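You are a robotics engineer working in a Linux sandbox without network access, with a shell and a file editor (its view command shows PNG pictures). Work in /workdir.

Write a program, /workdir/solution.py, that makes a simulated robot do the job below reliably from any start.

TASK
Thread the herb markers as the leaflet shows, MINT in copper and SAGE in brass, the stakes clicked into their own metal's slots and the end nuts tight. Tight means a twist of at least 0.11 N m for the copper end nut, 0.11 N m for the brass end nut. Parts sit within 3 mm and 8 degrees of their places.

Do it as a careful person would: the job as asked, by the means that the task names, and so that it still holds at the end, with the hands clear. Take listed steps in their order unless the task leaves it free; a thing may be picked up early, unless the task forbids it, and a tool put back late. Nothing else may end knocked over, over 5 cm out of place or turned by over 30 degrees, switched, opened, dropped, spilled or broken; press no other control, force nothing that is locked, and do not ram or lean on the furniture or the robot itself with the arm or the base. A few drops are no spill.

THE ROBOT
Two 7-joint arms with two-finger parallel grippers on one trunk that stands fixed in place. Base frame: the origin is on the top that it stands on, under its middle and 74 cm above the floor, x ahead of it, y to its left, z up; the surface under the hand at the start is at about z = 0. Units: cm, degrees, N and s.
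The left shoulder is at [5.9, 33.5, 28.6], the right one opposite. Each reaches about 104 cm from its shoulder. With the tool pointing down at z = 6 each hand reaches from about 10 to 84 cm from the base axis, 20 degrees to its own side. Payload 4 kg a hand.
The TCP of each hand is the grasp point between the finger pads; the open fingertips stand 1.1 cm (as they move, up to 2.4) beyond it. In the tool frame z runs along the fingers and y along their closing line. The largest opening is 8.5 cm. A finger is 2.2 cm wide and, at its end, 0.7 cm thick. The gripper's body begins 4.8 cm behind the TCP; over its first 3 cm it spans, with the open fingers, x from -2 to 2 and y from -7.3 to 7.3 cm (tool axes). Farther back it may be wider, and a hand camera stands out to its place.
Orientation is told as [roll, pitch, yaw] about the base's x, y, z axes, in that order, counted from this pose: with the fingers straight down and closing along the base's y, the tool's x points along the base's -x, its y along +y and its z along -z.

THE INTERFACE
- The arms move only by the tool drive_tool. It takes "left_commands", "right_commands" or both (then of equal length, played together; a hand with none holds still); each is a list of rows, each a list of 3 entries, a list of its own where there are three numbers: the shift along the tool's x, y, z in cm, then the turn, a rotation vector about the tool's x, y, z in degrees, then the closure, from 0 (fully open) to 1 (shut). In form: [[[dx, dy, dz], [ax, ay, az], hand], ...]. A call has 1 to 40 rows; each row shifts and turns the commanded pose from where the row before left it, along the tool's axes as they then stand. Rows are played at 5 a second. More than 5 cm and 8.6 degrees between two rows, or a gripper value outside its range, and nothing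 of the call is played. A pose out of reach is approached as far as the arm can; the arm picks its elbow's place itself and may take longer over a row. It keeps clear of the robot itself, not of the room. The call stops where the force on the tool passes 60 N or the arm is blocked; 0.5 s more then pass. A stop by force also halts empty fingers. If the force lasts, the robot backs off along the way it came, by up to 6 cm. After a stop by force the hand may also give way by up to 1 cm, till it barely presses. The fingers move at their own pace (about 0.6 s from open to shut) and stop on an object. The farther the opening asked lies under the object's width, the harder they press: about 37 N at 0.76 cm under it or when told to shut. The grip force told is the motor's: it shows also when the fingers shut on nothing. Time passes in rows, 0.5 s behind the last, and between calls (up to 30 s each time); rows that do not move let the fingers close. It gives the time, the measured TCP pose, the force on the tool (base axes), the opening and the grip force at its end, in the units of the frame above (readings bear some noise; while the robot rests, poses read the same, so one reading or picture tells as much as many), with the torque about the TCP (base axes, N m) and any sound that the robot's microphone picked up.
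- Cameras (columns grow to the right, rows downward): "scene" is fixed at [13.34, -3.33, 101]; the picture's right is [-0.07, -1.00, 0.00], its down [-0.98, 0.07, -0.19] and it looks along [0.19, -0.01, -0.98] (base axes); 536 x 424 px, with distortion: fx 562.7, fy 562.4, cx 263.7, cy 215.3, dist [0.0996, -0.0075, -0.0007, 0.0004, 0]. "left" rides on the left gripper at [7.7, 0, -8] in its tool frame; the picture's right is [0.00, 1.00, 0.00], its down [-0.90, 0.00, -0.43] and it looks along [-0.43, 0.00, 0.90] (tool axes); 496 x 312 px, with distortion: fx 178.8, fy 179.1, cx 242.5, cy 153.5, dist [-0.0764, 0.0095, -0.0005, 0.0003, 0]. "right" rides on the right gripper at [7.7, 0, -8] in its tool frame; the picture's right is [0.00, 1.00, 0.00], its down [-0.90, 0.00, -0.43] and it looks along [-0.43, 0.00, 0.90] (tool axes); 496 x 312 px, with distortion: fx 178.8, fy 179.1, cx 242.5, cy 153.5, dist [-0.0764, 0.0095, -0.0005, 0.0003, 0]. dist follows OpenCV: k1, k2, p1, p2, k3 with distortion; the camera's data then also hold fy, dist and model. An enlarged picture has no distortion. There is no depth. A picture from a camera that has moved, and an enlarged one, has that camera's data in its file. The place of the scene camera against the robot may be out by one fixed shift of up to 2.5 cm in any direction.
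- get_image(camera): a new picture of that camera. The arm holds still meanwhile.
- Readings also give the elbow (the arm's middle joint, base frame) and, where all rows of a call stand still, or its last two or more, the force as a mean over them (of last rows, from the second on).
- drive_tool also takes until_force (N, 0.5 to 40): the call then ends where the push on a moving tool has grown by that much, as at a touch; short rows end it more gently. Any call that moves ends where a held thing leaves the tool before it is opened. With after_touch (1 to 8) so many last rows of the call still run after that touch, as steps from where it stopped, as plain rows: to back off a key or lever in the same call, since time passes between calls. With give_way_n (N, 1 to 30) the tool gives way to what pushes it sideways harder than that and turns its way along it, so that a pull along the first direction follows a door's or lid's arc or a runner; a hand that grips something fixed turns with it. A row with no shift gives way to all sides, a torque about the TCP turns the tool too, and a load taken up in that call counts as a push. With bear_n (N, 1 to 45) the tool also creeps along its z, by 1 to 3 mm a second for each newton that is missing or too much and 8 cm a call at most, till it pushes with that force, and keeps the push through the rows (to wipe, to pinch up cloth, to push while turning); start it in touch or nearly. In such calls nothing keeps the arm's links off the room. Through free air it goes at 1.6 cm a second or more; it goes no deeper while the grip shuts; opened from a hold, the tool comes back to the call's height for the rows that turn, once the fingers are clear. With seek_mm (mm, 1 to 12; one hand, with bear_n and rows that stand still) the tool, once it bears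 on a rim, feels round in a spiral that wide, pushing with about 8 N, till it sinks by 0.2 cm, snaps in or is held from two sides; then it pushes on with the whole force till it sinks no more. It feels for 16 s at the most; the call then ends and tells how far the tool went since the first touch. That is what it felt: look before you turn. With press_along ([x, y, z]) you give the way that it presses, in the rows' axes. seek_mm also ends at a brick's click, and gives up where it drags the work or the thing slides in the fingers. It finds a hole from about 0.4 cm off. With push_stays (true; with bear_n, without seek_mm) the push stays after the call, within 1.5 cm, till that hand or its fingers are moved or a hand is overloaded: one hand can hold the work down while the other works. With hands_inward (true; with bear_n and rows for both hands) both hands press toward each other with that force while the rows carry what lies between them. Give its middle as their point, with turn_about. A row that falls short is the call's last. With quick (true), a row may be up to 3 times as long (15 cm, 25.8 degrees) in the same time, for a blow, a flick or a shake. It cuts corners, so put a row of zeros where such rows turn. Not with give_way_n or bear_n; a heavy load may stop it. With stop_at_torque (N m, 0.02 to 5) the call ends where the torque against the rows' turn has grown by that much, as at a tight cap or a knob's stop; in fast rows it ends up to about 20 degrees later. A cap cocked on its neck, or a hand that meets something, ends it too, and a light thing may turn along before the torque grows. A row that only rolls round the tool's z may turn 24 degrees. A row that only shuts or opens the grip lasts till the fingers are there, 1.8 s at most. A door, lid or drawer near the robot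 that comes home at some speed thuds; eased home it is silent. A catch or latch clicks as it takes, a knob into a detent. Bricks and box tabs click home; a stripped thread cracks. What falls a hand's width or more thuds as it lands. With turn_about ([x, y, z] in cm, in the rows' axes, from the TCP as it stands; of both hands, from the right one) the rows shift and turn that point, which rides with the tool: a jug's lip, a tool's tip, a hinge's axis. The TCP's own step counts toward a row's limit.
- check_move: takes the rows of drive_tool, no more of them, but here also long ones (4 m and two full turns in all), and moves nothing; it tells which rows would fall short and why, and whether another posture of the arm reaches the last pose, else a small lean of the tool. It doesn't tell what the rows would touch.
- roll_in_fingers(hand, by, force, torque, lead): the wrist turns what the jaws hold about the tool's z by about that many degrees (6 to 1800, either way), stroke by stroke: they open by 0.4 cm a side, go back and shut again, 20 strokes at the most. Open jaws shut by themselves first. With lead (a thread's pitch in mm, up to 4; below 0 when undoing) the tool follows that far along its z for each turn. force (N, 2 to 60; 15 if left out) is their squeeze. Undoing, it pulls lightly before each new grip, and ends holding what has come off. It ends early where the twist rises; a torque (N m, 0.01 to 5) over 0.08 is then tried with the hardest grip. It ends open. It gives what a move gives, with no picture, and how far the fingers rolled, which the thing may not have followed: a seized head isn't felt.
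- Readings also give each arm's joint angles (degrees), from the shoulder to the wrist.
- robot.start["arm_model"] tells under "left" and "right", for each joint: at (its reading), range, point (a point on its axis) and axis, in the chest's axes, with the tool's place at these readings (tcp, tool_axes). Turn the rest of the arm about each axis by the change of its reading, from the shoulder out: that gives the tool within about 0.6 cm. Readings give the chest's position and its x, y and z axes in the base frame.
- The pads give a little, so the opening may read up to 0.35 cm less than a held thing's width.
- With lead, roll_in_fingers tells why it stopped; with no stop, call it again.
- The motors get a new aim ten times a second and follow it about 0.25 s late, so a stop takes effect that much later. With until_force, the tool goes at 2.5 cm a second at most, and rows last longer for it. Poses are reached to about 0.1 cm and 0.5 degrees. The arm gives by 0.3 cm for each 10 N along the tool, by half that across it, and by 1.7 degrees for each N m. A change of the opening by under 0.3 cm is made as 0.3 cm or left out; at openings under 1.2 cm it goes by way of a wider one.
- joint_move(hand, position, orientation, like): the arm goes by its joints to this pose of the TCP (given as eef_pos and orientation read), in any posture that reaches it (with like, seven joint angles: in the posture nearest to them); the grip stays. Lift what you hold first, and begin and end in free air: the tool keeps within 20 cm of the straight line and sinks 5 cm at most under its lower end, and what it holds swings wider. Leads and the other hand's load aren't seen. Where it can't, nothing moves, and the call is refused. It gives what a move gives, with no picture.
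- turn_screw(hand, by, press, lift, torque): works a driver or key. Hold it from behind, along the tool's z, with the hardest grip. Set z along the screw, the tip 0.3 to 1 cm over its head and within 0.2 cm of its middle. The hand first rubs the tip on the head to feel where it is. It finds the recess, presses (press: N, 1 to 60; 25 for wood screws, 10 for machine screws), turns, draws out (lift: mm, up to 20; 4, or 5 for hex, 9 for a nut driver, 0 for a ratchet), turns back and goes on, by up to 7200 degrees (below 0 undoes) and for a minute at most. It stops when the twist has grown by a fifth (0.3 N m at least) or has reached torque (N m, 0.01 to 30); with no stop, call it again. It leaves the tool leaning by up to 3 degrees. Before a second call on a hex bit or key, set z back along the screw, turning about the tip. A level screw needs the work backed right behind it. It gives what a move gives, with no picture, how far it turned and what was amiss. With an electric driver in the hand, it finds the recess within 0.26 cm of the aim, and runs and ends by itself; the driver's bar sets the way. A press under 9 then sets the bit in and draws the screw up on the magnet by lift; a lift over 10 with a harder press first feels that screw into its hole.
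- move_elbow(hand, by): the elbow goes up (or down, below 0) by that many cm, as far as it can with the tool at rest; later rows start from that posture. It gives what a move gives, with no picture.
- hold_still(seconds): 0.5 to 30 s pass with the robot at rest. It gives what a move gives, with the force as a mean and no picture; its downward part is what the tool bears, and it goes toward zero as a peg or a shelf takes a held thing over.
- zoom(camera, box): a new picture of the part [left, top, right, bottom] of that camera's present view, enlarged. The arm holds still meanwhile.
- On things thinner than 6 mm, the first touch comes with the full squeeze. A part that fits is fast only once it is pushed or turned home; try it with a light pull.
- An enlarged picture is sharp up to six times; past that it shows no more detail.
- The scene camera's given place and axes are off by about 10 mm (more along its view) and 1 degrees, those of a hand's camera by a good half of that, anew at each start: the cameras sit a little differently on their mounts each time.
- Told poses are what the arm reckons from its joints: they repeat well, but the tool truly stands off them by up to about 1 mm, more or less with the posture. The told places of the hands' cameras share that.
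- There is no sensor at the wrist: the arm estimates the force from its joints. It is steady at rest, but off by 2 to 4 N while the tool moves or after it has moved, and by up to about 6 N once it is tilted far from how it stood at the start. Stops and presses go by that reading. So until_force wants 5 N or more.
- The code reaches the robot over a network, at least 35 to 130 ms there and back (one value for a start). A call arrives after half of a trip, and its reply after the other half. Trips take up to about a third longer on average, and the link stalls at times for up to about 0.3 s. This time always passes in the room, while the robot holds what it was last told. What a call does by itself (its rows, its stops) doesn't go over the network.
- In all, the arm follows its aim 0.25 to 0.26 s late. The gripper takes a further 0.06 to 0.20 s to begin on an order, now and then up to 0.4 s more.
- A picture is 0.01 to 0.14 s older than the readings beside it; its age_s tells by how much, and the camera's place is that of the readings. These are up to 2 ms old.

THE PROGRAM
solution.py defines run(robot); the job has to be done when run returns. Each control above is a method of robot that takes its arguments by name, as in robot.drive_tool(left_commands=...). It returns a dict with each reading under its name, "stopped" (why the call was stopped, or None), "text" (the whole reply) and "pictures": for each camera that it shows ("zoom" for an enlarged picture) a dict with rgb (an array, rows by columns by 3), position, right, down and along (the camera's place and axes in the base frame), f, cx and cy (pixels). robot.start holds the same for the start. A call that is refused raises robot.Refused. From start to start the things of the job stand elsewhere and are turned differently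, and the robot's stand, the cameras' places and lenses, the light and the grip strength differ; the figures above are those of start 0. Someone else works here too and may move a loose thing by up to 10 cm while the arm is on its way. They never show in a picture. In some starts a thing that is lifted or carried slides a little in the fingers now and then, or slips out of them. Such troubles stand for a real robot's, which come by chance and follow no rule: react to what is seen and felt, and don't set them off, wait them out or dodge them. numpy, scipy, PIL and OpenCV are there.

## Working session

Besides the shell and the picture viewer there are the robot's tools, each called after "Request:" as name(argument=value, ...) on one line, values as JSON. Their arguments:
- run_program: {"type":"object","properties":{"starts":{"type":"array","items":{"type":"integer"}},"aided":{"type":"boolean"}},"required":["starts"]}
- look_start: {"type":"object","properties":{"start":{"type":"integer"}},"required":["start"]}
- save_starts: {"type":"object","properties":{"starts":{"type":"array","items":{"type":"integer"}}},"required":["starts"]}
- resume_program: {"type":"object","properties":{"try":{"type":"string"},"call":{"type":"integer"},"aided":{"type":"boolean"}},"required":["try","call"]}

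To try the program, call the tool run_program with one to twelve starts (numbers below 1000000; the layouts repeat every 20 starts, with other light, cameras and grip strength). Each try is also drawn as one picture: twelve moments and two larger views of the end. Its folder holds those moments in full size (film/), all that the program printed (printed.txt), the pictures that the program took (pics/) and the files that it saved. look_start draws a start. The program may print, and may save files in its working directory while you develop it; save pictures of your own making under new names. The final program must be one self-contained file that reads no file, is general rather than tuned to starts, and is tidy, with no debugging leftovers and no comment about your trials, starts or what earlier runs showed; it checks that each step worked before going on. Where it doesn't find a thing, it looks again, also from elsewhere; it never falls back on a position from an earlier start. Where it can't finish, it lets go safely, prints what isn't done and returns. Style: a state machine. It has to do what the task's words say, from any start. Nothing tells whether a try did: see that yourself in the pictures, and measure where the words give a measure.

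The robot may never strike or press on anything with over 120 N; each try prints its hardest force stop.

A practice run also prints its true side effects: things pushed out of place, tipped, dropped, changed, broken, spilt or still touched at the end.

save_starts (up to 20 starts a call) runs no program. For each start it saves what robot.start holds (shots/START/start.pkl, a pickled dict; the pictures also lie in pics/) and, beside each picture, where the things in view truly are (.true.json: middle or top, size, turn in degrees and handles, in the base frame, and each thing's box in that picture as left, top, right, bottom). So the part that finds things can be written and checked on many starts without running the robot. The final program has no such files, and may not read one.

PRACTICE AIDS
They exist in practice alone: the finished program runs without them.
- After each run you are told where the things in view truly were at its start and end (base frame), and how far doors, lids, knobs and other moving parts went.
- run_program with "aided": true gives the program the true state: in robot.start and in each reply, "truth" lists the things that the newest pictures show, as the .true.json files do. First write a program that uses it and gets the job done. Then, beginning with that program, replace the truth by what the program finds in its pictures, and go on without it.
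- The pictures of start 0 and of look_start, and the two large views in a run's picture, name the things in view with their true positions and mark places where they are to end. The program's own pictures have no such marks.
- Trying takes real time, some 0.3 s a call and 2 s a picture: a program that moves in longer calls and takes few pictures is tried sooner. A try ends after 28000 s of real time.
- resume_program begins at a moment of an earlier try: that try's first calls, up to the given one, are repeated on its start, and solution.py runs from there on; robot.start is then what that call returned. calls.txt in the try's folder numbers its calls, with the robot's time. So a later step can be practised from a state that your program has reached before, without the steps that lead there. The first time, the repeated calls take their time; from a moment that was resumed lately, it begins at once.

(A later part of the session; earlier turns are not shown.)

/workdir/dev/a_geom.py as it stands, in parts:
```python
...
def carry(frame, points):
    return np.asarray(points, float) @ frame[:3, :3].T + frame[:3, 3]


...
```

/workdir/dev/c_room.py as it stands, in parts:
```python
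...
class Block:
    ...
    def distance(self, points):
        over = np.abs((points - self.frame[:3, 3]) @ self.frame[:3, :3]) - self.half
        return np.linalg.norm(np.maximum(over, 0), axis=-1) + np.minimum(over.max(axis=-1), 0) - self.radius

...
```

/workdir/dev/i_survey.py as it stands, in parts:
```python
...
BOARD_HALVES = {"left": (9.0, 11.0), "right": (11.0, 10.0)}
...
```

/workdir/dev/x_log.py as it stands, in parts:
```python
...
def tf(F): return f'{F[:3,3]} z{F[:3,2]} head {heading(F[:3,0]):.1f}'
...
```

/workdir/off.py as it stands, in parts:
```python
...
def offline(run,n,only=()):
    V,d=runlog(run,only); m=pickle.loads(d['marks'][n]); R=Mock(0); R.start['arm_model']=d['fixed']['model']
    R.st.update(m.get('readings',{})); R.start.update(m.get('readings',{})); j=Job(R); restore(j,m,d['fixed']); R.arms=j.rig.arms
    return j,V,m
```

```bash
cd /workdir && cat dev/x_log.py off.py lib.py summ.py show.py ed.py build.sh; cat mock.py
```

```text
# ======== dev harness
import pickle, time, traceback, zlib, base64
np.set_printoptions(precision=2,suppress=True,linewidth=200)
class D:
    n=0; log=[]; truth={}; state=''; job=None; out=None; marks={}; fixed={}; last=[]
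def say(*a):
    print(*a,file=D.out); D.out.flush()
def delta(F,F2): d=inverse(F)@F2; return np.r_[d[:3,3],np.degrees(Rotation.from_matrix(d[:3,:3]).as_rotvec())]
def near_truth(p):
    ts=[t for t in D.last if 'centre' in t and 'board' not in t['name'] and 'stake' not in t['name']]
    if not ts: return ''
    t=min(ts,key=lambda t:np.linalg.norm(np.array(t['centre'])-p)); return f"[truth {t['name']} err {p-np.array(t['centre'])} yaw {t.get('yaw')}]"
def flush():
    for l in D.log: pickle.dump(l,D.stream)
    D.log.clear(); D.stream.flush()
_call=Rig.call
def call(self,name,**k):
    D.n+=1; c0=time.process_time()
    try: r=_call(self,name,**k)
    except Setback as e: say(f'  #{D.n} {name} REFUSED {e} {k}'); D.n-=1; raise
    h=k.get('hand') or k.get('camera') or ('left' if 'left_commands' in k else 'right')
    if name in('zoom','get_image'):
        D.last=r.get('truth') or []
        pic=dict(r['pictures']['zoom' if name=='zoom' else h]); pic['rgb']=np.asarray(pic['rgb'],np.uint8)
        flush(); D.log.append(dict(tag=f'{D.n}_{D.state}',n=D.n,hand=h,pic=pic,tool=self.tool(h),gap=self.gap(h),joints=self.joints(h),eye=self.eyes[h].error,mount=self.eyes[h].mount,truth=r.get('truth')))
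        say(f'  #{D.n} {name} {h}')
    else:
        extra=[l for l in r['text'].split('\n') if l and not l.startswith(('left_','right_','chest','time_s','left joints','right joints','truth'))]
        o={a:(np.round(b,2).tolist() if not isinstance(b,str) else b) for a,b in k.items() if a not in('left_commands','right_commands','hand','position','orientation','like')}
        T=self.tool(h); say(f"  #{D.n} t={r['time_s']:.0f} {name} {h} {o or ''} -> {T[:3,3]} z{T[:3,2]} yaw {heading(-T[:3,0]):.0f} gap {self.gap(h)} F{self.force(h)}",' | '.join(extra)[:300])
    return r
Rig.call=call
def snapshot(j,state):
    r,b=j.rig,j.bench
    if b.jig is None or j.uncalibrated: return
    D.fixed.update(model=r.state['arm_model'],cloth=b.cloths[0].outside.astype(np.float16),leaflet=b.leaflet[0].frame,mounts={h:r.eyes[h].mount for h in HANDS})
    sp=[dict(place=s.place,tint=s.tint,kind=s.kind and s.kind.name,frame=s.frame,looks=list(s.looks),grasps=list(s.grasps)) for s in b.spots+([j.spot] if j.spot else [])]
    if D.n not in D.marks or state not in('RECOVER','WITHDRAW'): D.marks[D.n]=pickle.dumps(dict(state=state,readings={k:v for k,v in r.state.items() if k not in('pictures','text','truth','arm_model')},eyes={h:r.eyes[h].error for h in HANDS},met=r.met,aims=r.aims,closures=r.closures,loads=r.loads,jig=b.jig,boards=b.boards,stakes=b.stakes,
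        stacks={m:[k.name for k in ks] for m,ks in b.stacks.items()},spots=sp,spot=(b.spots.index(j.spot) if j.spot in b.spots else -1) if j.spot else None,steps=len(j.steps),
        hold=j.hold and vars(j.hold),job={k:v for k,v in vars(j).items() if isinstance(v,(int,float,str,np.ndarray,dict,type(None))) and k not in('hold','spot')},failed=j.failed.name))
def restore(j,m,fixed):
    r,b=j.rig,j.bench; K={k.name:k for k in KINDS}
    for h in HANDS: r.eyes[h].error=m['eyes'][h]; r.eyes[h].mount=fixed['mounts'][h]
    r.met=m.get('met',r.met); r.aims,r.closures,r.loads,b.jig,b.boards,b.stakes=[m[k] for k in('aims','closures','loads','jig','boards','stakes')]
    b.stacks={a:[K[n] for n in ks] for a,ks in m['stacks'].items()}
    b.leaflet=[Block(fixed['leaflet'],(10,21,15.3),.5)]; b.back_wall=[Block.between((carry(fixed['leaflet'],(-10,0,-15.3))[0]+18,-150,0),(150,150,150))]; H=Heaps.__new__(Heaps); H.corner=HIGH+12; H.outside=fixed['cloth'].astype(float); b.cloths=[H]
    sp=[]
    for d in m['spots']:
        s=Spot(d['place'],d['tint']); s.kind=K.get(d['kind']); s.frame,s.looks,s.grasps=d['frame'],d['looks'],d['grasps']; sp.append(s)
    b.spots=sp[:-1] if m['spot'] is not None else sp; j.spot=None if m['spot'] is None else sp[m['spot']]
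    j.steps=j.steps[len(j.steps)-m['steps']:]; j.uncalibrated=[]; vars(j).update(m['job']); j.failed=State[m['failed']]
    if m['hold']: j.hold=Hold.__new__(Hold); vars(j.hold).update(m['hold'])
    b.publish()
def wrap_state(name):
    f=getattr(Job,name)
    def g(self):
        D.state=name; D.job=self; snapshot(self,name.upper()); c=time.process_time()
        say(f"== {name.upper()} after #{D.n} t={self.rig.state['time_s']:.0f} :",self.describe(self.step) if self.steps else '')
        try: return f(self)
        except Setback as e: say('  SETBACK',e); raise
        finally:
            if time.process_time()-c>3: say(f'  cpu {time.process_time()-c:.1f}')
    setattr(Job,name,g)
for s_ in State:
    if s_ is not State.END: wrap_state(s_.name.lower())
def spy(name,tell,owner=None):
    f=getattr(owner,name) if owner else globals()[name]
    def g(*a,**k):
        r=f(*a,**k)
        try: say('   ',name+':',tell(r,*a,**k))
        except Exception as e: say('   ',name,'spy failed',repr(e))
        return r
    setattr(owner,name,g) if owner else globals().__setitem__(name,g)
_fit=fit
def fit(*a,**k):
    r=_fit(*a,**k); D.share=r[1]; return r
_best_fit=best_fit
def best_fit(*a,**k):
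    r=_best_fit(*a,**k); D.share=r[1]; return r
def drawn(shape,F):
    if D.log and F is not None: D.log[-1].setdefault('drawn',[]).append((next(n for n in('JIG','STAKE','GLASS','NUT','CUBE') if globals()[n] is shape),F))
    return ''
def tf(F): return f'{F[:3,3]} z{F[:3,2]} head {heading(F[:3,0]):.1f}'
spy('settle_eye',lambda r,views,jig:'None' if r is None else f'{tf(r)} eye {delta(np.eye(4),views[0].eye.error)}')
spy('recognise',lambda r,v,p,t,fl:f'{p} floors {fl} -> '+('None '+near_truth(p) if r is None else f'{r[0].name} {tf(r[1])} level {r[2]} {near_truth(r[1][:3,3])}'+drawn(r[0].shape,r[1])))
spy('follow',lambda r,k,F,v,*a:f'share {D.share:.2f} '+('None' if r is None else f'moved {r[:3,3]-F[:3,3]} {wrap(heading(r[:3,0])-heading(F[:3,0])):.1f} {near_truth(r[:3,3])}'+drawn(k.shape,r)))
spy('in_fingers',lambda r,k,F,v,*a:'None' if r is None else f'agree {agreement(k.shape,r,v):.2f} held {(inverse(v.tool)@r)[:3,3]} z{(inverse(v.tool)@r)[:3,2]} change {v.tool[:3,:3].T@(r-F)[:3,3]} {turn_between(r,F):.1f} {near_truth(r[:3,3])}'+drawn(k.shape,r))
for n_ in('offered_stake','hanging_stake'): spy(n_,lambda r,F,v,*a:f'share {D.share:.2f} '+('None' if r is None else f'change {delta(F,r)} foot moved {carry(r,-BLADE*Z)-carry(F,-BLADE*Z)}'+drawn(STAKE,r)))
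spy('locate_stake',lambda r,m,g,v:'None' if r is None else f'{tf(r)} moved {r[:3,3]-g[:3,3]}'+drawn(STAKE,r))
spy('on_axis',lambda r,k,F,v,*a:f'share {D.share:.2f} '+('None' if r is None else f'off {delta(F,r)} {near_truth(r[:3,3])}'+drawn(k.shape if k else STAKE,r)))
spy('plan_grasp',lambda r,rig,h,s:f'{h} '+('None' if r is None else f'cost {r.cost:.1f} tool z{r.tool[:3,2]} y{r.tool[:3,1]} opening {r.opening:.1f} held {r.held[:3,3]} z{r.held[:3,2]}'))
spy('track_jig',lambda r,b,v:f'moved {r} share {D.share:.2f} {tf(b.jig)}'+drawn(JIG,b.jig),Bench)
spy('take_in',lambda r,b,v,m,h:f'stakes { {k:f[:3,3] for k,f in b.stakes.items()} } spots '+' '.join(f"({s.place[0]:.0f},{s.place[1]:.0f} {(s.kind or min(KINDS,key=lambda k:k.unlike(s.tint))).name[:2]}{'!' if s.kind else ''})" for s in b.spots),Bench)
spy('find_fixtures',lambda r,b,*a:f'jig {tf(b.jig)} boards {[tf(f) for f in b.boards.values()]} leaflet {b.leaflet[0].frame[:3,3]}',Bench)
RESUME=None
def run(robot):
    D.out=open('trace.txt','w'); D.stream=open('stream.pkl','wb')
    try:
        if RESUME:
            n,m,fixed=pickle.loads(zlib.decompress(base64.b64decode(RESUME))); m=pickle.loads(m); D.n=n+2
            pics={h:robot.get_image(camera=h) for h in HANDS}
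            robot.start={'arm_model':fixed['model'],**robot.start,**pics['right'],'pictures':{h:pics[h]['pictures'][h] for h in HANDS}}
            job=Job(robot); restore(job,m,fixed); job.run(State[m['state']])
        else: Job(robot).run()
    except Exception: traceback.print_exc(file=D.out); raise
    finally:
        flush(); say('peak MB',__import__('resource').getrusage(0).ru_maxrss//1000,'cpu',round(time.process_time())); D.out.close(); pickle.dump(dict(log=D.log,marks=D.marks,fixed=D.fixed,truth={}),open('log.pkl','wb'))
# offline restore of a logged moment on the kinematic mock
from mock import *
import sys
src=open('/workdir/dev/x_log.py').read(); exec(src[src.index('def restore'):src.index('def wrap_state')])
def offline(run,n,only=()):
    V,d=runlog(run,only); m=pickle.loads(d['marks'][n]); R=Mock(0); R.start['arm_model']=d['fixed']['model']
    R.st.update(m.get('readings',{})); R.start.update(m.get('readings',{})); j=Job(R); restore(j,m,d['fixed']); R.arms=j.rig.arms
    return j,V,m
# offline helpers (dev only)
import glob, pickle, os
for f in sorted(glob.glob('/workdir/dev/[a-w]_*.py')): exec(compile(open(f).read(),f,'exec'))
from montage import montage
np.set_printoptions(precision=2,suppress=True,linewidth=170)
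def bgr(a): return np.ascontiguousarray(np.clip(a,0,255).astype(np.uint8)[...,::-1])
def ortho(v,x0,x1,y0,y1,z=0,res=.25):
    xs=np.arange(x1,x0,-res); ys=np.arange(y1,y0,-res); P=grid(xs,ys,[z]).reshape(len(xs),len(ys),3)
    im=bgr(v.colours(P,v.rgb)); at=v.project(P); loc=carry(inverse(v.frame),P)
    im[~((at>=0)&(at<v.size)).all(-1)|(loc[...,2]<.35*np.linalg.norm(loc,axis=-1))]=0
    for x in range(int(np.ceil(x0/10))*10,int(x1),10): cv2.line(im,(0,int((x1-x)/res)),(8,int((x1-x)/res)),(0,0,255)); cv2.putText(im,str(x),(8,int((x1-x)/res)+3),0,.35,(0,0,255))
    for y in range(int(np.ceil(y0/10))*10,int(y1),10): cv2.line(im,(int((y1-y)/res),im.shape[0]-1),(int((y1-y)/res),im.shape[0]-30),(0,0,255)); cv2.putText(im,str(y),(int((y1-y)/res)+1,im.shape[0]-3),0,.35,(0,0,255))
    return im
def load(path):
    d=pickle.load(open(path,'rb')); eyes={h:Eye(next((inverse(l['tool'])@camera_pose(l['pic']) for l in d['log'] if l['hand']==h),np.eye(4))) for h in HANDS}; d['eyes']=eyes; d['views']={}
    for l in d['log']:
        v=View(l['pic'],eyes[l['hand']],l['tool'],[s.moved(l['tool']) for s in hand_screens(l['gap'])]); v.hand=l['hand']; v.tag=l['tag']; v.gap=l['gap']
        d['views'].setdefault(l['tag'],[]).append(v)
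    return d
def overlay(v,shape,frame,col=(0,255,0),im=None,k=1):
    if im is None: im=cv2.resize(bgr(v.rgb),None,fx=k,fy=k,interpolation=cv2.INTER_CUBIC)
    _,at,n=shape.drawn(frame,v)
    for p in at: cv2.circle(im,tuple(np.round(((p+.5)*k-.5)*16).astype(int)),14,col,-1,cv2.LINE_AA,4)
    return im
def crop(v,im,P,half,k=1,out=200):
    c=(v.project(np.array(P))+.5)*k-.5; h=half*v.scale(P)*k; s=out/(2*h)
    return cv2.warpAffine(im,np.array([[s,0,out/2-c[0]*s],[0,s,out/2-c[1]*s]]),(out,out),flags=cv2.INTER_AREA)
def dims(make,p0,items,iters=3,reach=.06,names=None):
    """items: (frame, views, freedom, eye). alternates pose fits with a joint linear step on the dimensions."""
    p=np.array(p0,float)
    for it in range(iters):
        S=make(p); H=np.eye(len(p))*10; g=np.zeros(len(p)); q=[]
        for item in items:
            fr,views,free,eye=item
            fr,a=fit(S,fr,views,free,(reach,reach*.7),eye=eye); item[0]=fr; q.append(a); Js=[];rs=[];ws=[]
            for v in views:
                px=max(reach*v.scale(fr[:3,3]),2); pts,n,t,c,off=edges_near(S,fr,v,px)
                if len(pts)<5: continue
                f=lambda P,F=fr:(v.project(carry(F,P))*n).sum(1); base=f(pts); cols=[]; e=carry(inverse(fr),v.place); P0=S.outline(e)[0]
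                idx=[np.argmin(np.linalg.norm(P0-x,axis=1)) for x in pts]
                for k in range(len(p)):
                    P1=make(p+1e-5*np.eye(len(p))[k]).outline(e)[0]
                    cols.append((f(P1[idx])-base)/1e-5 if len(P1)==len(P0) else base*0)
                cols+=[(f(pts,fr@nudge(1e-5*e6))-base)/1e-5 for e6 in np.eye(6)]
                if eye:
                    e0=eye.error
                    for e6 in np.eye(6): eye.error=e0@nudge(1e-5*e6); cols.append((f(pts)-base)/1e-5)
                    eye.error=e0
                Js.append(np.column_stack(cols)); rs.append(off); ws.append(c/(1+(off/(px/2))**2)**2)
            J=np.vstack(Js); r=np.concatenate(rs); w=np.concatenate(ws); A=(J.T*w)@J; b=(J.T*w)@r; n_=len(p)
            sp=np.array(list(free)+([.8,.8,.8,1,1,1] if eye else []))*np.resize([1,1,1]+[np.pi/180]*3,J.shape[1]-n_)
            Bi=np.linalg.inv(A[n_:,n_:]+np.diag(sp**-2.)); H+=A[:n_,:n_]-A[:n_,n_:]@Bi@A[n_:,:n_]; g+=b[:n_]-A[:n_,n_:]@Bi@b[n_:]
        p=p+np.linalg.solve(H,g); print(np.array2string(p,precision=3),'agree',np.round(np.mean(q),2),np.round(np.min(q),2))
    return p
def loadall(ss=(0,1,3,4,5,6,7,8,9)):
    E=pickle.load(open('/workdir/data/eyes.pkl','rb')); D={}
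    for s in ss:
        D[s]=load(f'/workdir/data/{s}.pkl')
        for h in HANDS: D[s]['eyes'][h].error=E[s][h]
    return D

def start_views(s,d):
    st=pickle.load(open(f'/workdir/shots/{s}/start.pkl','rb')); out=[]
    st=d['start']
    for h in HANDS:
        T=pose(Rotation.from_euler("xyz",st[h+"_orientation"],degrees=True).as_matrix()@DOWN,st[h+"_eef_pos"])
        out.append(View(st['pictures'][h],d['eyes'][h],T,[b.moved(T) for b in hand_screens(8.5)]))
    return out
def parts_of(d): return {k:t for k,t in d['truth'].items() if ('bead' in k or 'glass' in k or 'nut' in k) and 'board' not in k}
def readlog(run):
    p=f'/workdir/runs/{run}/'; d=pickle.load(open(p+'log.pkl','rb')) if os.path.exists(p+'log.pkl') else dict(log=[])
    if os.path.exists(p+'stream.pkl'):
        f=open(p+'stream.pkl','rb')
        try:
            while 1: d['log'].append(pickle.load(f))
        except (EOFError,pickle.UnpicklingError): pass
    return d
def runlog(run,only=None):
    d=readlog(run); V={}
    for l in d['log']:
        if only is not None and l['n'] not in only: continue
        e=Eye(l['mount']); e.error=l['eye']; v=View(l['pic'],e,l['tool'],[s.moved(l['tool']) for s in hand_screens(l['gap'])]); v.hand=l['hand']; v.log=l; V[l['n']]=v
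    return V,d
def tf(F): return f'{F[:3,3]} z{F[:3,2]} head {heading(F[:3,0]):.1f}'
def delta(F,F2): d=inverse(F)@F2; return np.r_[d[:3,3],np.degrees(Rotation.from_matrix(d[:3,:3]).as_rotvec())]
# summ.py NNN : compact story of each try
import sys,glob,re
for p in sorted(glob.glob(f'/workdir/runs/{sys.argv[1]}_start*/trace.txt'),key=lambda p:int(re.search(r'start(\d+)',p)[1])):
    L=open(p).read().split('\n'); out=[]; cur=''; n=0
    for l in L:
        m=re.match(r'== (\w+) after #(\d+) t=(\d+) : ?(.*)',l)
        if m:
            st,n=m[1],m[2]
            if st=='NEXT_STEP': out.append(' |'+(m[4].split(' on ')[0].replace(' bead','').replace(' stake in its slot','St').replace(' end nut','Nut').replace('copper','Cu').replace('brass','Br').replace('glass','gl')))
            elif st in('SEARCH','SET_DOWN','SQUARE','RETAKE'): out.append(f' {st.lower()}@{n}')
            elif st=='CHECK' and cur=='CHECK': out.append(f' recheck@{n}')
            cur=st
        elif 'SETBACK' in l: out.append(f'\n   [{cur}@{n}: {l.strip()[8:90]}]')
        elif 'seek_mm' in l: out.append(' seek'+(re.search(r'first touch: (\[.*?\])',l) or [0,'?'])[1].replace(' ',''))
        elif 'recognise' in l and '-> None' in l: out.append(f' unrec@{n}')
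        elif 'leant' in l or 'thud' in l or 'crack' in l or 'left the' in l: out.append(f'\n   <{l.split()[0]} {l[l.index("F["):][15:130]}>')
        elif l.startswith(('Traceback','peak')) or 'Error' in l: out.append('\n   '+l[:150])
        elif re.search(r'(in_fingers|hanging_stake|offered_stake|on_axis):.*None',l): out.append(f' {l.split(":")[0].strip()}None@{n}')
    print(p.split('/')[-2]+':'+''.join(out))
# show.py RUNDIR cols scale n1 n2 ... : logged pictures with fitted outlines
from lib import *
import sys
d=readlog(os.path.basename(sys.argv[1])); ims=[]
for l in d['log']:
    if any(str(l['n'])==t or l['tag'].endswith('_'+t) for t in sys.argv[4:]):
        e=Eye(l['mount']); e.error=l['eye']; v=View(l['pic'],e,l['tool'],[s.moved(l['tool']) for s in hand_screens(l['gap'])])
        im=bgr(v.rgb)
        for name,F in l.get('drawn',[]): overlay(v,globals()[name],F,im=im)
        cv2.putText(im,l['tag'],(4,16),0,.6,(0,255,255),2); ims.append(im)
montage(ims,'v/m.png',int(sys.argv[2]),float(sys.argv[3]))
def edit(name,*pairs):
    p=f'/workdir/dev/{name}.py'; s=open(p).read()
    for a,b in zip(pairs[::2],pairs[1::2]):
        assert s.count(a)==1,(name,s.count(a),a[:80]); s=s.replace(a,b)
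    open(p,'w').write(s)
def between(name,a,b,new):
    p=f'/workdir/dev/{name}.py'; s=open(p).read(); i=s.index(a); j=s.index(b,i) if b else len(s)
    open(p,'w').write(s[:i]+new+s[j:])
#!/bin/bash
cd /workdir; cat dev/[a-w]_*.py $(for x in "$@"; do echo dev/$x.py; done) > solution.py; python3 -m py_compile solution.py && wc solution.py
# kinematic stand-in for the robot (dev only)
from lib import *
class Mock:
    class Refused(Exception): pass
    def __init__(s,start):
        s.start=pickle.load(open(f'/workdir/shots/{start}/start.pkl','rb')); s.st=dict(s.start)
        s.truth=pickle.load(open(f'/workdir/data/{start}.pkl','rb'))['truth'] if start!=2 else {}
        s.start['truth']=list(s.truth.values())
        chest=pose(np.array(s.st["chest axes"]).T,s.st["chest position"]); s.arms={h:Arm(s.st["arm_model"][h],chest) for h in HANDS}; s.t=0; s.n=0
        s.mount={h:inverse(s.tool(h))@camera_pose(s.start['pictures'][h]) for h in HANDS}
    def tool(s,h): return pose(Rotation.from_euler("xyz",s.st[h+"_orientation"],degrees=True).as_matrix()@DOWN,s.st[h+"_eef_pos"])
    def put(s,h,T,q):
        s.st[h+'_eef_pos']=T[:3,3].tolist(); s.st[h+'_orientation']=Rotation.from_matrix(T[:3,:3]@DOWN).as_euler('xyz',degrees=True).tolist(); s.st[h+'_joint angles']=list(q)
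    def reply(s,**k): s.n+=1; return {**s.st,'stopped':None,'text':'','time_s':s.t,**k}
    def joint_move(s,hand,position,orientation,like):
        s.t+=1+np.abs(np.array(like)-s.st[hand+'_joint angles']).max()/19
        s.put(hand,pose(Rotation.from_euler("xyz",orientation,degrees=True).as_matrix()@DOWN,position),like); return s.reply()
    def drive_tool(s,left_commands=None,right_commands=None,**o):
        for h,rows in (('left',left_commands),('right',right_commands)):
            if not rows: continue
            assert len(rows)<=40
            T=s.tool(h); s.t+=.5+len(rows)/5
            for d,a,c in rows:
                assert np.linalg.norm(d)<=5 and (np.linalg.norm(a)<=8.6 or (abs(a[0])+abs(a[1])<1e-9 and abs(a[2])<=24)) and 0<=c<=1,(d,a,c)
                T=T@nudge(np.r_[d,np.radians(a)])
            Q=s.arms[h].postures(T,np.arange(-80,100,2.)); q=Q[np.argmin(np.abs(Q-s.st[h+'_joint angles']).sum(1))]
            s.put(h,T,q); s.st[h+'_finger_gap']=8.5*(1-c) if c<.99 else 1.8
        return s.reply()
    def zoom(s,camera,box):
        C=s.tool(camera)@s.mount[camera]
        return s.reply(pictures={'zoom':dict(rgb=np.random.randint(0,255,(312,496,3)).astype(np.uint8),position=C[:3,3],right=C[:3,0],down=C[:3,1],along=C[:3,2],f=179.,cx=248,cy=156)})
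    def get_image(s,camera): return s.reply(truth=list(s.truth.values()))
    def hold_still(s,seconds): return s.reply()
    def roll_in_fingers(s,**k): return s.reply()
```

```bash
cd /workdir && ls runs/020_start6 && python3 summ.py 020 | sed -n 1,200p | cut -c1-260
```

```text
calls.txt
film
film.png
log.pkl
pics
printed.txt
solution.py
stream.pkl
trace.txt
020_start0:
   [CALIBRATE@12: the views of the jig do not agree]
   [CALIBRATE@27: the views of the jig do not agree] |CuSt |BrSt seek[-0.25,-0.12,-0.16]
   [INSERT@138: the blade did not find the slot] seek[0.07,0.12,-6.27] |gl |gl unrec@193 search@198 unrec@200 unrec@205 |E unrec@235 search@240 unrec@242 unrec@246 unrec@250 unrec@255 unrec@260 unrec@264 search@270 unrec@273 unrec@277 unrec@282 search@286 unre
   [PICK_PART@496: there is no way to grasp the E bead] search@497 set_down@512 unrec@518 search@522 unrec@524 unrec@528 unrec@532 search@536 search@538 unrec@540 unrec@544 search@548 search@551 unrec@554 unrec@558 unrec@563 unrec@568 search@574 unrec@577 unre
   peak MB 335 cpu 397
020_start1: |CuSt |BrSt
   [HAND_OVER@92: there is no place to hand the stake over]
   [HAND_OVER@92: there is no place to hand the stake over]
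   [HAND_OVER@92: there is no place to hand the stake over]
   [HAND_OVER@92: there is no place to hand the stake over]
   [HAND_OVER@92: there is no place to hand the stake over]
   [HAND_OVER@92: there is no place to hand the stake over]
   [HAND_OVER@92: there is no place to hand the stake over]
   [HAND_OVER@92: there is no place to hand the stake over]
   [HAND_OVER@92: there is no place to hand the stake over]
   [HAND_OVER@92: there is no place to hand the stake over]
   [HAND_OVER@92: there is no place to hand the stake over]
   [HAND_OVER@92: there is no place to hand the stake over]
   peak MB 332 cpu 88
020_start2: |CuSt |BrSt
   [HAND_OVER@94: there is no place to hand the stake over]
   [HAND_OVER@94: there is no place to hand the stake over]
   [HAND_OVER@94: there is no place to hand the stake over]
   [HAND_OVER@94: there is no place to hand the stake over]
   [HAND_OVER@94: there is no place to hand the stake over]
   [HAND_OVER@94: there is no place to hand the stake over]
   [HAND_OVER@94: there is no place to hand the stake over]
   [HAND_OVER@94: there is no place to hand the stake over]
   [HAND_OVER@94: there is no place to hand the stake over]
   [HAND_OVER@94: there is no place to hand the stake over]
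   [HAND_OVER@94: there is no place to hand the stake over]
   [HAND_OVER@94: there is no place to hand the stake over]
   peak MB 336 cpu 87
020_start3: |CuSt |BrSt search@85 search@87 search@89 search@92 search@94 search@96 search@98 seek[-0.03,0.27,-6.26] |gl set_down@161 |gl |E |T |G set_down@274 |N unrec@305 search@310 set_down@325 |A set_down@368 |I |S |M
   [PICK_PART@452: the fingers did not close on the M bead] search@460 |CuNut set_down@500 |BrNut unrec@542 search@547 unrec@549 set_down@570 |
   peak MB 339 cpu 226
020_start5: |CuSt |BrSt seek[-0.23,0.14,-6.33] |gl set_down@134 |gl set_down@181 |E |T |G set_down@277 |N set_down@322 |A set_down@365 |I |S |M set_down@458 set_down@477 set_down@496 set_down@515 set_down@534 set_down@553 set_down@572 set_down@591 set_down@610
   peak MB 338 cpu 198
020_start6: |CuSt |BrSt |gl set_down@140 |gl |E |T |G unrec@249 search@254 unrec@257 unrec@262 search@267 unrec@269 unrec@274 search@278 unrec@286 unrec@291 unrec@296 search@300 unrec@302 unrec@307 unrec@311 unrec@317 unrec@321 unrec@325 unrec@330 unrec@335 un
   [PICK_PART@416: there is no way to grasp the G bead] search@417
   [PICK_PART@423: there is no way to grasp the G bead] search@424
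   [PICK_PART@430: there is no way to grasp the G bead] search@431
   [PICK_PART@437: there is no way to grasp the G bead] search@438
   [PICK_PART@444: there is no way to grasp the G bead] search@445
   [PICK_PART@451: there is no way to grasp the G bead] search@452
   [PICK_PART@458: there is no way to grasp the G bead] search@459
   [PICK_PART@465: there is no way to grasp the G bead] search@466
   [PICK_PART@472: there is no way to grasp the G bead] search@473
   [PICK_PART@479: there is no way to grasp the G bead] search@480
   [PICK_PART@486: there is no way to grasp the G bead] search@487
   [PICK_PART@493: there is no way to grasp the G bead]
   peak MB 335 cpu 283
020_start7: |CuSt seek[-0.04,0.03,-6.39] |BrSt seek[0.03,0.09,-6.4] |gl |gl set_down@155 set_down@173 |E set_down@219 set_down@240 |T |G |N set_down@333 |A |I |S |M |CuNut |BrNut |
   peak MB 336 cpu 169
020_start8:
   [CALIBRATE@12: the views of the jig do not agree]
   [CALIBRATE@26: the views of the jig do not agree]
   [CALIBRATE@42: the views of the jig do not agree] |CuSt
   [INSERT@106: the jig is not where it was]
   [INSERT@111: the jig is not where it was]
   [INSERT@115: the jig is not where it was]
   [INSERT@119: the jig is not where it was]
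   [INSERT@123: the jig is not where it was]
   [INSERT@127: the jig is not where it was]
   [INSERT@131: the jig is not where it was]
   [INSERT@135: the jig is not where it was]
   [INSERT@139: the jig is not where it was]
   [INSERT@143: the jig is not where it was]
   [INSERT@147: the jig is not where it was]
   [INSERT@151: the jig is not where it was]
   peak MB 339 cpu 103
020_start9: |CuSt |BrSt
   [HAND_OVER@92: there is no place to hand the stake over]
   [HAND_OVER@92: there is no place to hand the stake over]
   [HAND_OVER@92: there is no place to hand the stake over]
   [HAND_OVER@92: there is no place to hand the stake over]
   [HAND_OVER@92: there is no place to hand the stake over]
   [HAND_OVER@92: there is no place to hand the stake over]
   [HAND_OVER@92: there is no place to hand the stake over]
   [HAND_OVER@92: there is no place to hand the stake over]
   [HAND_OVER@92: there is no place to hand the stake over]
   [HAND_OVER@92: there is no place to hand the stake over]
   [HAND_OVER@92: there is no place to hand the stake over]
   [HAND_OVER@92: there is no place to hand the stake over]
   peak MB 336 cpu 88
```

```bash
cd /workdir && cat > t45.py <<'E'
from off import *
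j,V,m=offline('020_start6',416,only=())
H=j.bench.cloths[0]
o=H.outside
im=np.zeros(o.shape+(3,),np.uint8); im[o<0]=(200,80,200); im[(o>=0)]=(60,60,60)
k=4; im=cv2.resize(im,None,fx=k,fy=k,interpolation=cv2.INTER_NEAREST)
def px(p): c=(H.corner-np.array(p[:2]))/H.CELL; return int(c[1]*k),int(c[0]*k)
for s in j.bench.spots: cv2.circle(im,px(s.place),6,(0,255,0) if s.kind else (0,200,255),1)
for side,(x,y) in BOARD_HALVES.items():
    cv2.polylines(im,[np.array([px(p) for p in carry(j.bench.boards[side],[(x,y,0),(-x,y,0),(-x,-y,0),(x,-y,0)])])],True,(255,255,255))
cv2.imwrite('v/a.png',im)
s=j.spot; print(s.place,s.kind and s.kind.name, tf(s.frame), H.distance(s.place))
for n,bl in j.rig.things.items():
    d=min([b.distance(s.place) for b in bl] or [99])
    if d<12: print(n if isinstance(n,str) else ('spot',n.place),d)
E
python3 t45.py; python3 show.py runs/020_start6 3 1 survey; grep -n "after #416" -A8 runs/020_start6/trace.txt | cut -c1-200
```

```text
[34.54 31.01  0.9 ] G bead [34.54 31.01  0.9 ] z[0. 0. 1.] head 33.9 7.076038192541454
workspace 0.9000000000000004
boards 1.1494790358611693
cloths 7.076038192541454
('spot', array([42.16, 40.46,  0.9 ])) 10.788276922943025
('spot', array([39.89, 40.91,  0.9 ])) 9.90441773462574
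('spot', array([38.53, 42.88,  0.9 ])) 11.170760349797721
('spot', array([24.25, 28.7 ,  1.7 ])) 9.221545023384138
('spot', array([34.54, 31.01,  0.9 ])) -1.05
626:== FIND_PART after #416 t=898 : G bead on the brass stake
627:== PICK_PART after #416 t=898 : G bead on the brass stake
628-    plan_grasp: left None
629-  #417 t=905 joint_move left  -> [40.   40.02 31.96] z[ 0. -0. -1.] yaw 60 gap 3.04 F[ 0.  -0.1  0.7] 
630-    plan_grasp: right None
631-  SETBACK there is no way to grasp the G bead
632-  cpu 4.0
633-== RECOVER after #417 t=905 : G bead on the brass stake
634-== SEARCH after #417 t=905 : G bead on the brass stake
635-  #418 t=909 joint_move left  -> [40.29 31.04 35.62] z[-0.19 -0.   -0.98] yaw 0 gap 3.04 F[-0.1  0.3  0.2] 
```

View /workdir/v/a.png

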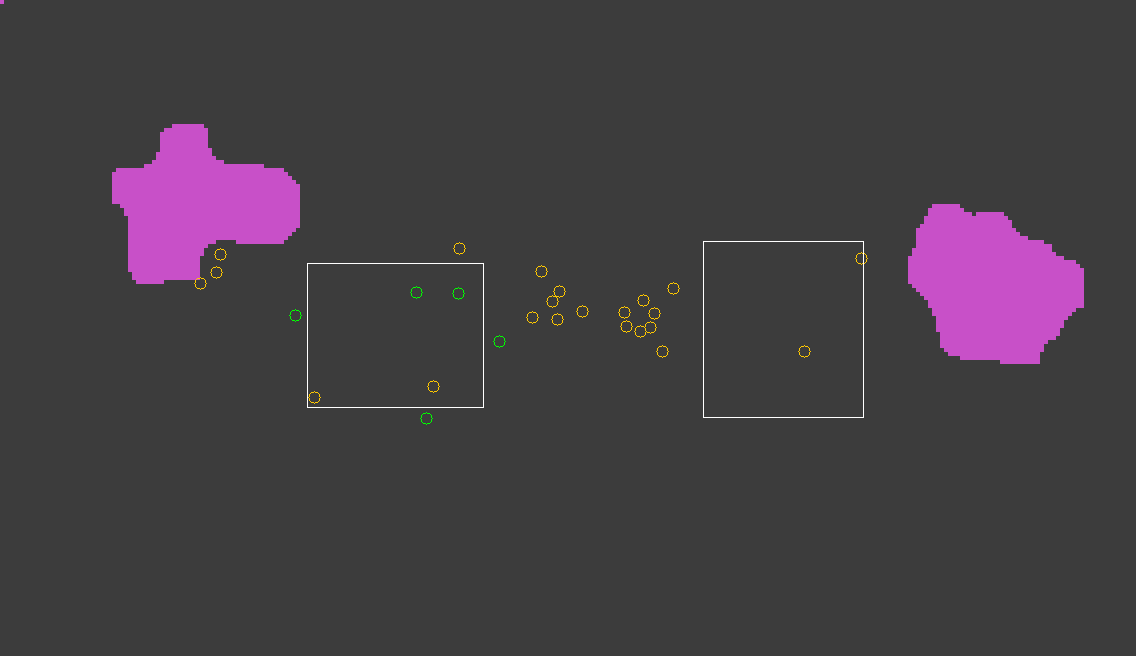

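View /workdir/v/m.png

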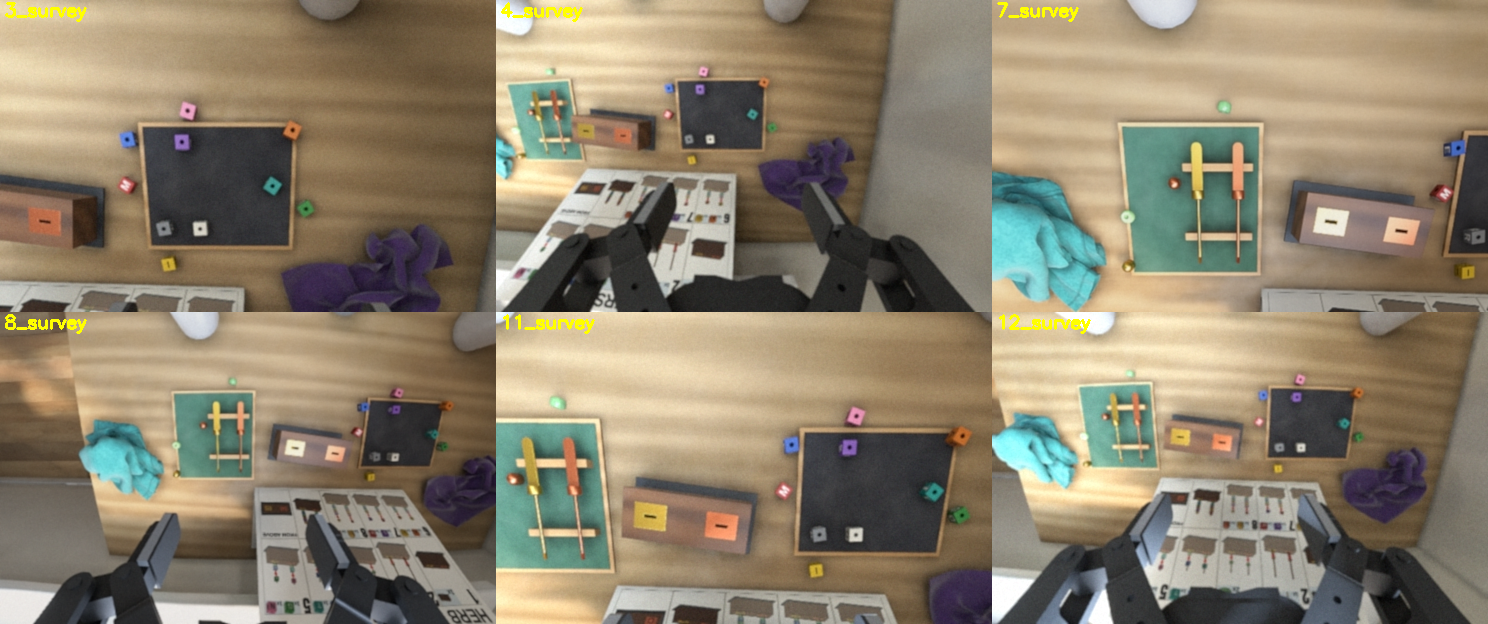

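```bash
cd /workdir && grep -n "take_in\|recognise" runs/020_start6/trace.txt | cut -c1-420 | sed -n 1,45p
```

```text
46:    take_in: stakes {} spots (43,11 I ) (42,40 co) (40,41 S ) (39,43 co) (38,47 S ) (38,45 N ) (37,16 O ) (37,11 O ) (35,31 G ) (34,1 O ) (32,6 M ) (32,26 T ) (26,14 S ) (25,7 E ) (24,29 A ) (22,15 N )
47:    take_in: stakes {'copper': array([ 30.96, -23.64,   2.63]), 'brass': array([ 30.95, -29.14,   2.74])} spots (42,40 co) (40,41 S ) (39,43 co) (38,47 S ) (38,45 N ) (37,16 O ) (37,11 O ) (35,31 G ) (34,1 O ) (32,26 T ) (26,14 S ) (25,7 E ) (24,29 A ) (22,15 N ) (42,-40 br) (38,-16 R ) (35,-39 gl) (31,5 M ) (30,-33 co) (20,-26 gl)
48:    take_in: stakes {'copper': array([ 30.96, -23.49,   2.67]), 'brass': array([ 30.97, -29.01,   2.62])} spots (42,40 co) (40,41 S ) (39,43 co) (38,47 S ) (38,45 N ) (37,16 O ) (37,11 O ) (34,1 O ) (32,26 T ) (26,14 S ) (25,7 E ) (24,29 A ) (22,15 N ) (42,-40 br) (38,-16 R ) (35,-39 gl) (31,6 N ) (30,-33 co) (20,-26 gl) (43,11 I ) (35,29 br) (30,-15 O )
179:    recognise: [ 19.92 -25.52   0.9 ] floors [0.0] -> glass bead [ 20.16 -25.46   0.87] z[-0.97  0.22 -0.  ] head 77.0 level True [truth round glass bead err [ 0.06 -0.16 -0.03] yaw 77.0]
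207:    recognise: [21.99 -9.97  1.03] floors [0.0] -> glass bead [21.89 -9.97  0.59] z[-0.  0.  1.] head -0.0 level True [truth round glass bead err [-0.01 -0.07 -0.01] yaw -40.0]
245:    recognise: [ 34.8 -39.3   1.7] floors [0.8] -> glass bead [ 34.65 -39.39   1.41] z[ 0. -0.  1.] head 0.0 level True [truth round glass bead err [-0.05  0.01  0.01] yaw -30.0]
284:    recognise: [25.44  6.55  1.7 ] floors [0.0, 0.8] -> E bead [25.26  6.31  0.77] z[0. 0. 1.] head 10.3 level True [truth blue letter bead err [-0.04  0.01 -0.13] yaw -170.0]
323:    recognise: [31.54 26.17  1.7 ] floors [0.8] -> T bead [31.41 26.07  1.57] z[0. 0. 1.] head 55.8 level True [truth teal letter bead err [ 0.01 -0.03 -0.13] yaw -124.0]
362:    recognise: [37.48 10.56  1.7 ] floors [0.8] -> R bead [37.37 10.67  1.7 ] z[0. 0. 1.] head 11.0 level True [truth white letter bead err [-0.03 -5.23 -0.  ] yaw -87.0]
369:    recognise: [ 30.04 -14.78   0.9 ] floors [0.0] -> None [truth threading jig err [-5.06 -7.38 -2.8 ] yaw -97.0]
375:    take_in: stakes {} spots (42,40 co) (40,41 S ) (39,43 co) (38,47 S ) (38,45 N ) (37,11 R !) (34,1 O ) (26,14 S ) (24,29 A ) (22,15 N ) (42,-40 br) (38,-16 R ) (31,6 N ) (30,-33 co) (43,11 I ) (35,29 br) (30,-15 O ) (35,-14 co) (35,-5 co) (34,-2 N ) (33,-10 co) (33,-13 br)
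382:    recognise: [34.29  1.41  0.9 ] floors [0.0] -> None [truth red letter bead err [ 2.89 -4.09 -0.  ] yaw -33.0]
389:    recognise: [ 37.93 -16.14   0.9 ] floors [0.0] -> None [truth threading jig err [ 2.83 -8.74 -2.8 ] yaw -97.0]
395:    take_in: stakes {} spots (42,40 co) (40,41 S ) (39,43 co) (38,47 S ) (38,45 N ) (37,11 R !) (34,1 O ) (26,14 S ) (24,29 A ) (22,15 N ) (42,-40 br) (38,-16 R ) (31,5 M ) (30,-33 co) (35,29 br) (30,-15 O ) (35,-14 co) (35,-5 co) (34,-2 N ) (33,-10 co) (33,-13 br)
402:    recognise: [38.07 45.15  0.9 ] floors [0.0] -> None [truth purple cloth err [-8.73  1.85 -0.7 ] yaw None]
408:    recognise: [34.67 29.33  1.7 ] floors [0.0, 0.8] -> None [truth green letter bead err [ 0.07 -1.67  0.8 ] yaw -56.0]
415:    take_in: stakes {} spots (42,40 co) (40,41 S ) (39,43 co) (38,47 S ) (38,45 N ) (37,11 R !) (34,1 O ) (26,14 S ) (24,29 A ) (22,15 N ) (42,-40 br) (38,-16 R ) (31,5 M ) (30,-33 co) (35,29 br) (30,-15 O ) (35,-14 co) (35,-5 co) (34,-2 N ) (33,-10 co) (33,-13 br) (38,16 O ) (33,-12 co)
422:    recognise: [37.54 15.99  1.7 ] floors [0.8] -> O bead [37.42 15.89  1.65] z[0. 0. 1.] head 3.1 level True [truth yellow letter bead err [-5.48  5.09  0.75] yaw -80.0]
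429:    recognise: [34.06 -1.67  8.3 ] floors [7.4] -> None [truth round glass bead err [-1.64  1.33 -0.9 ] yaw -79.0]
436:    recognise: [ 33.16 -10.37   8.3 ] floors [7.4] -> None [truth round glass bead err [-1.44  1.53 -0.9 ] yaw 24.0]
442:    recognise: [ 30.04 -14.78   0.9 ] floors [0.0] -> None [truth threading jig err [-5.06 -7.38 -2.8 ] yaw -97.0]
448:    take_in: stakes {} spots (42,40 co) (40,41 S ) (39,43 co) (38,47 S ) (38,45 N ) (37,11 R !) (34,1 O ) (26,14 S ) (24,29 A ) (22,15 N ) (42,-40 br) (38,-16 R ) (31,6 M ) (30,-33 co) (35,29 br) (30,-15 O ) (35,-14 co) (35,-5 co) (34,-2 N ) (33,-10 co) (33,-13 br) (37,16 O !) (33,-12 co) (52,-23 co) (43,11 I ) (43,-45 gl) (40,0 O ) (38,-2 co) (36,-12 co)
455:    recognise: [ 42.66 -44.98   0.9 ] floors [0.0] -> None [truth brass end nut err [ 0.56 -5.08 -0.8 ] yaw -104.0]
462:    recognise: [ 42.66 -44.98   0.9 ] floors [0.0] -> None [truth brass end nut err [ 0.56 -5.08 -0.8 ] yaw -104.0]
470:    recognise: [40.08  0.28  0.9 ] floors [0.0] -> None [truth threading jig err [ 4.98  7.68 -2.8 ] yaw -97.0]
477:    recognise: [38.53 42.88  0.9 ] floors [0.0] -> None [truth purple cloth err [-8.27 -0.42 -0.7 ] yaw None]
483:    recognise: [38.07 47.12  0.9 ] floors [0.0] -> None [truth purple cloth err [-8.73  3.82 -0.7 ] yaw None]
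490:    recognise: [42.16 40.46  0.9 ] floors [0.0] -> None [truth purple cloth err [-4.64 -2.84 -0.7 ] yaw None]
498:    recognise: [39.89 40.91  0.9 ] floors [0.0] -> None [truth purple cloth err [-6.91 -2.39 -0.7 ] yaw None]
506:    recognise: [ 42.66 -44.98   0.9 ] floors [0.0] -> None [truth brass end nut err [ 0.56 -5.08 -0.8 ] yaw -104.0]
513:    recognise: [34.29  1.41  0.9 ] floors [0.0] -> None [truth red letter bead err [ 2.89 -4.09 -0.  ] yaw -33.0]
520:    recognise: [ 37.93 -16.14   0.9 ] floors [0.0] -> None [truth threading jig err [ 2.83 -8.74 -2.8 ] yaw -97.0]
528:    take_in: stakes {} spots (42,40 co) (40,41 S ) (39,43 co) (38,47 S ) (38,45 N ) (37,11 R !) (34,1 O ) (26,14 S ) (24,29 A ) (22,15 N ) (42,-40 br) (38,-16 R ) (31,6 M ) (30,-33 co) (35,29 br) (30,-15 O ) (35,-14 co) (35,-5 co) (34,-2 N ) (33,-10 co) (33,-13 br) (37,16 O !) (33,-12 co) (52,-23 co) (43,11 I ) (43,-45 gl) (40,0 O ) (38,-2 co) (36,-12 co) (35,-10 br)
534:    recognise: [40.08  0.28  0.9 ] floors [0.0] -> None [truth threading jig err [ 4.98  7.68 -2.8 ] yaw -97.0]
541:    recognise: [ 35.26 -13.97   8.3 ] floors [7.4] -> None [truth round glass bead err [ 0.66 -2.07 -0.9 ] yaw 24.0]
548:    recognise: [37.6  -1.92  8.3 ] floors [7.4] -> None [truth round glass bead err [ 1.9   1.08 -0.9 ] yaw -79.0]
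554:    recognise: [21.73 14.73  1.7 ] floors [0.0, 0.8] -> N bead [21.69 14.72  0.78] z[0. 0. 1.] head 71.0 level True [truth pink letter bead err [-0.01  0.02 -0.12] yaw 72.0]
560:    take_in: stakes {} spots (42,40 co) (40,41 S ) (39,43 co) (38,47 S ) (38,45 N ) (37,11 R !) (34,1 O ) (26,14 S ) (24,29 A ) (22,15 N !) (42,-40 br) (38,-16 R ) (31,6 M ) (30,-33 co) (35,29 br) (30,-15 O ) (35,-14 co) (35,-5 co) (34,-2 N ) (33,-10 co) (33,-13 br) (37,16 O !) (33,-12 co) (52,-23 co) (43,11 I ) (43,-45 gl) (40,0 O ) (38,-2 co) (36,-12 co) (35,-10 br) (41,-45 T )
566:    recognise: [ 40.86 -44.61   0.9 ] floors [0.0] -> None [truth brass end nut err [-1.24 -4.71 -0.8 ] yaw -104.0]
573:    recognise: [38.07 45.15  0.9 ] floors [0.0] -> None [truth purple cloth err [-8.73  1.85 -0.7 ] yaw None]
579:    recognise: [34.67 29.33  1.7 ] floors [0.0, 0.8] -> None [truth green letter bead err [ 0.07 -1.67  0.8 ] yaw -56.0]
586:    recognise: [31.15  5.58  0.9 ] floors [0.0] -> M bead [31.34  5.51  0.87] z[-0.55 -0.84  0.  ] head 0.0 level True [truth red letter bead err [-0.06  0.01 -0.03] yaw -33.0]
592:    take_in: stakes {} spots (42,40 co) (40,41 S ) (39,43 co) (38,47 S ) (38,45 N ) (37,11 R !) (34,1 O ) (26,14 S ) (24,29 A ) (22,15 N !) (42,-40 br) (38,-16 R ) (31,6 M !) (30,-33 co) (35,29 br) (30,-15 O ) (35,-14 br) (35,-5 co) (34,-2 N ) (33,-10 co) (33,-13 br) (37,16 O !) (33,-12 co) (43,11 I ) (40,0 O ) (38,-2 co) (36,-12 co) (35,-10 br)
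599:    recognise: [34.06 -1.67  8.3 ] floors [7.4] -> None [truth round glass bead err [-1.64  1.33 -0.9 ] yaw -79.0]
606:    recognise: [ 33.16 -10.37   8.3 ] floors [7.4] -> None [truth round glass bead err [-1.44  1.53 -0.9 ] yaw 24.0]
```

```bash
cd /workdir && awk '/== FIND_PART after #43[0-9]/,/== SET_DOWN after #496/' runs/020_start5/trace.txt | grep -v "zoom\|joint_move" | cut -c1-250 | tail -52
```

```text
(no output)
```

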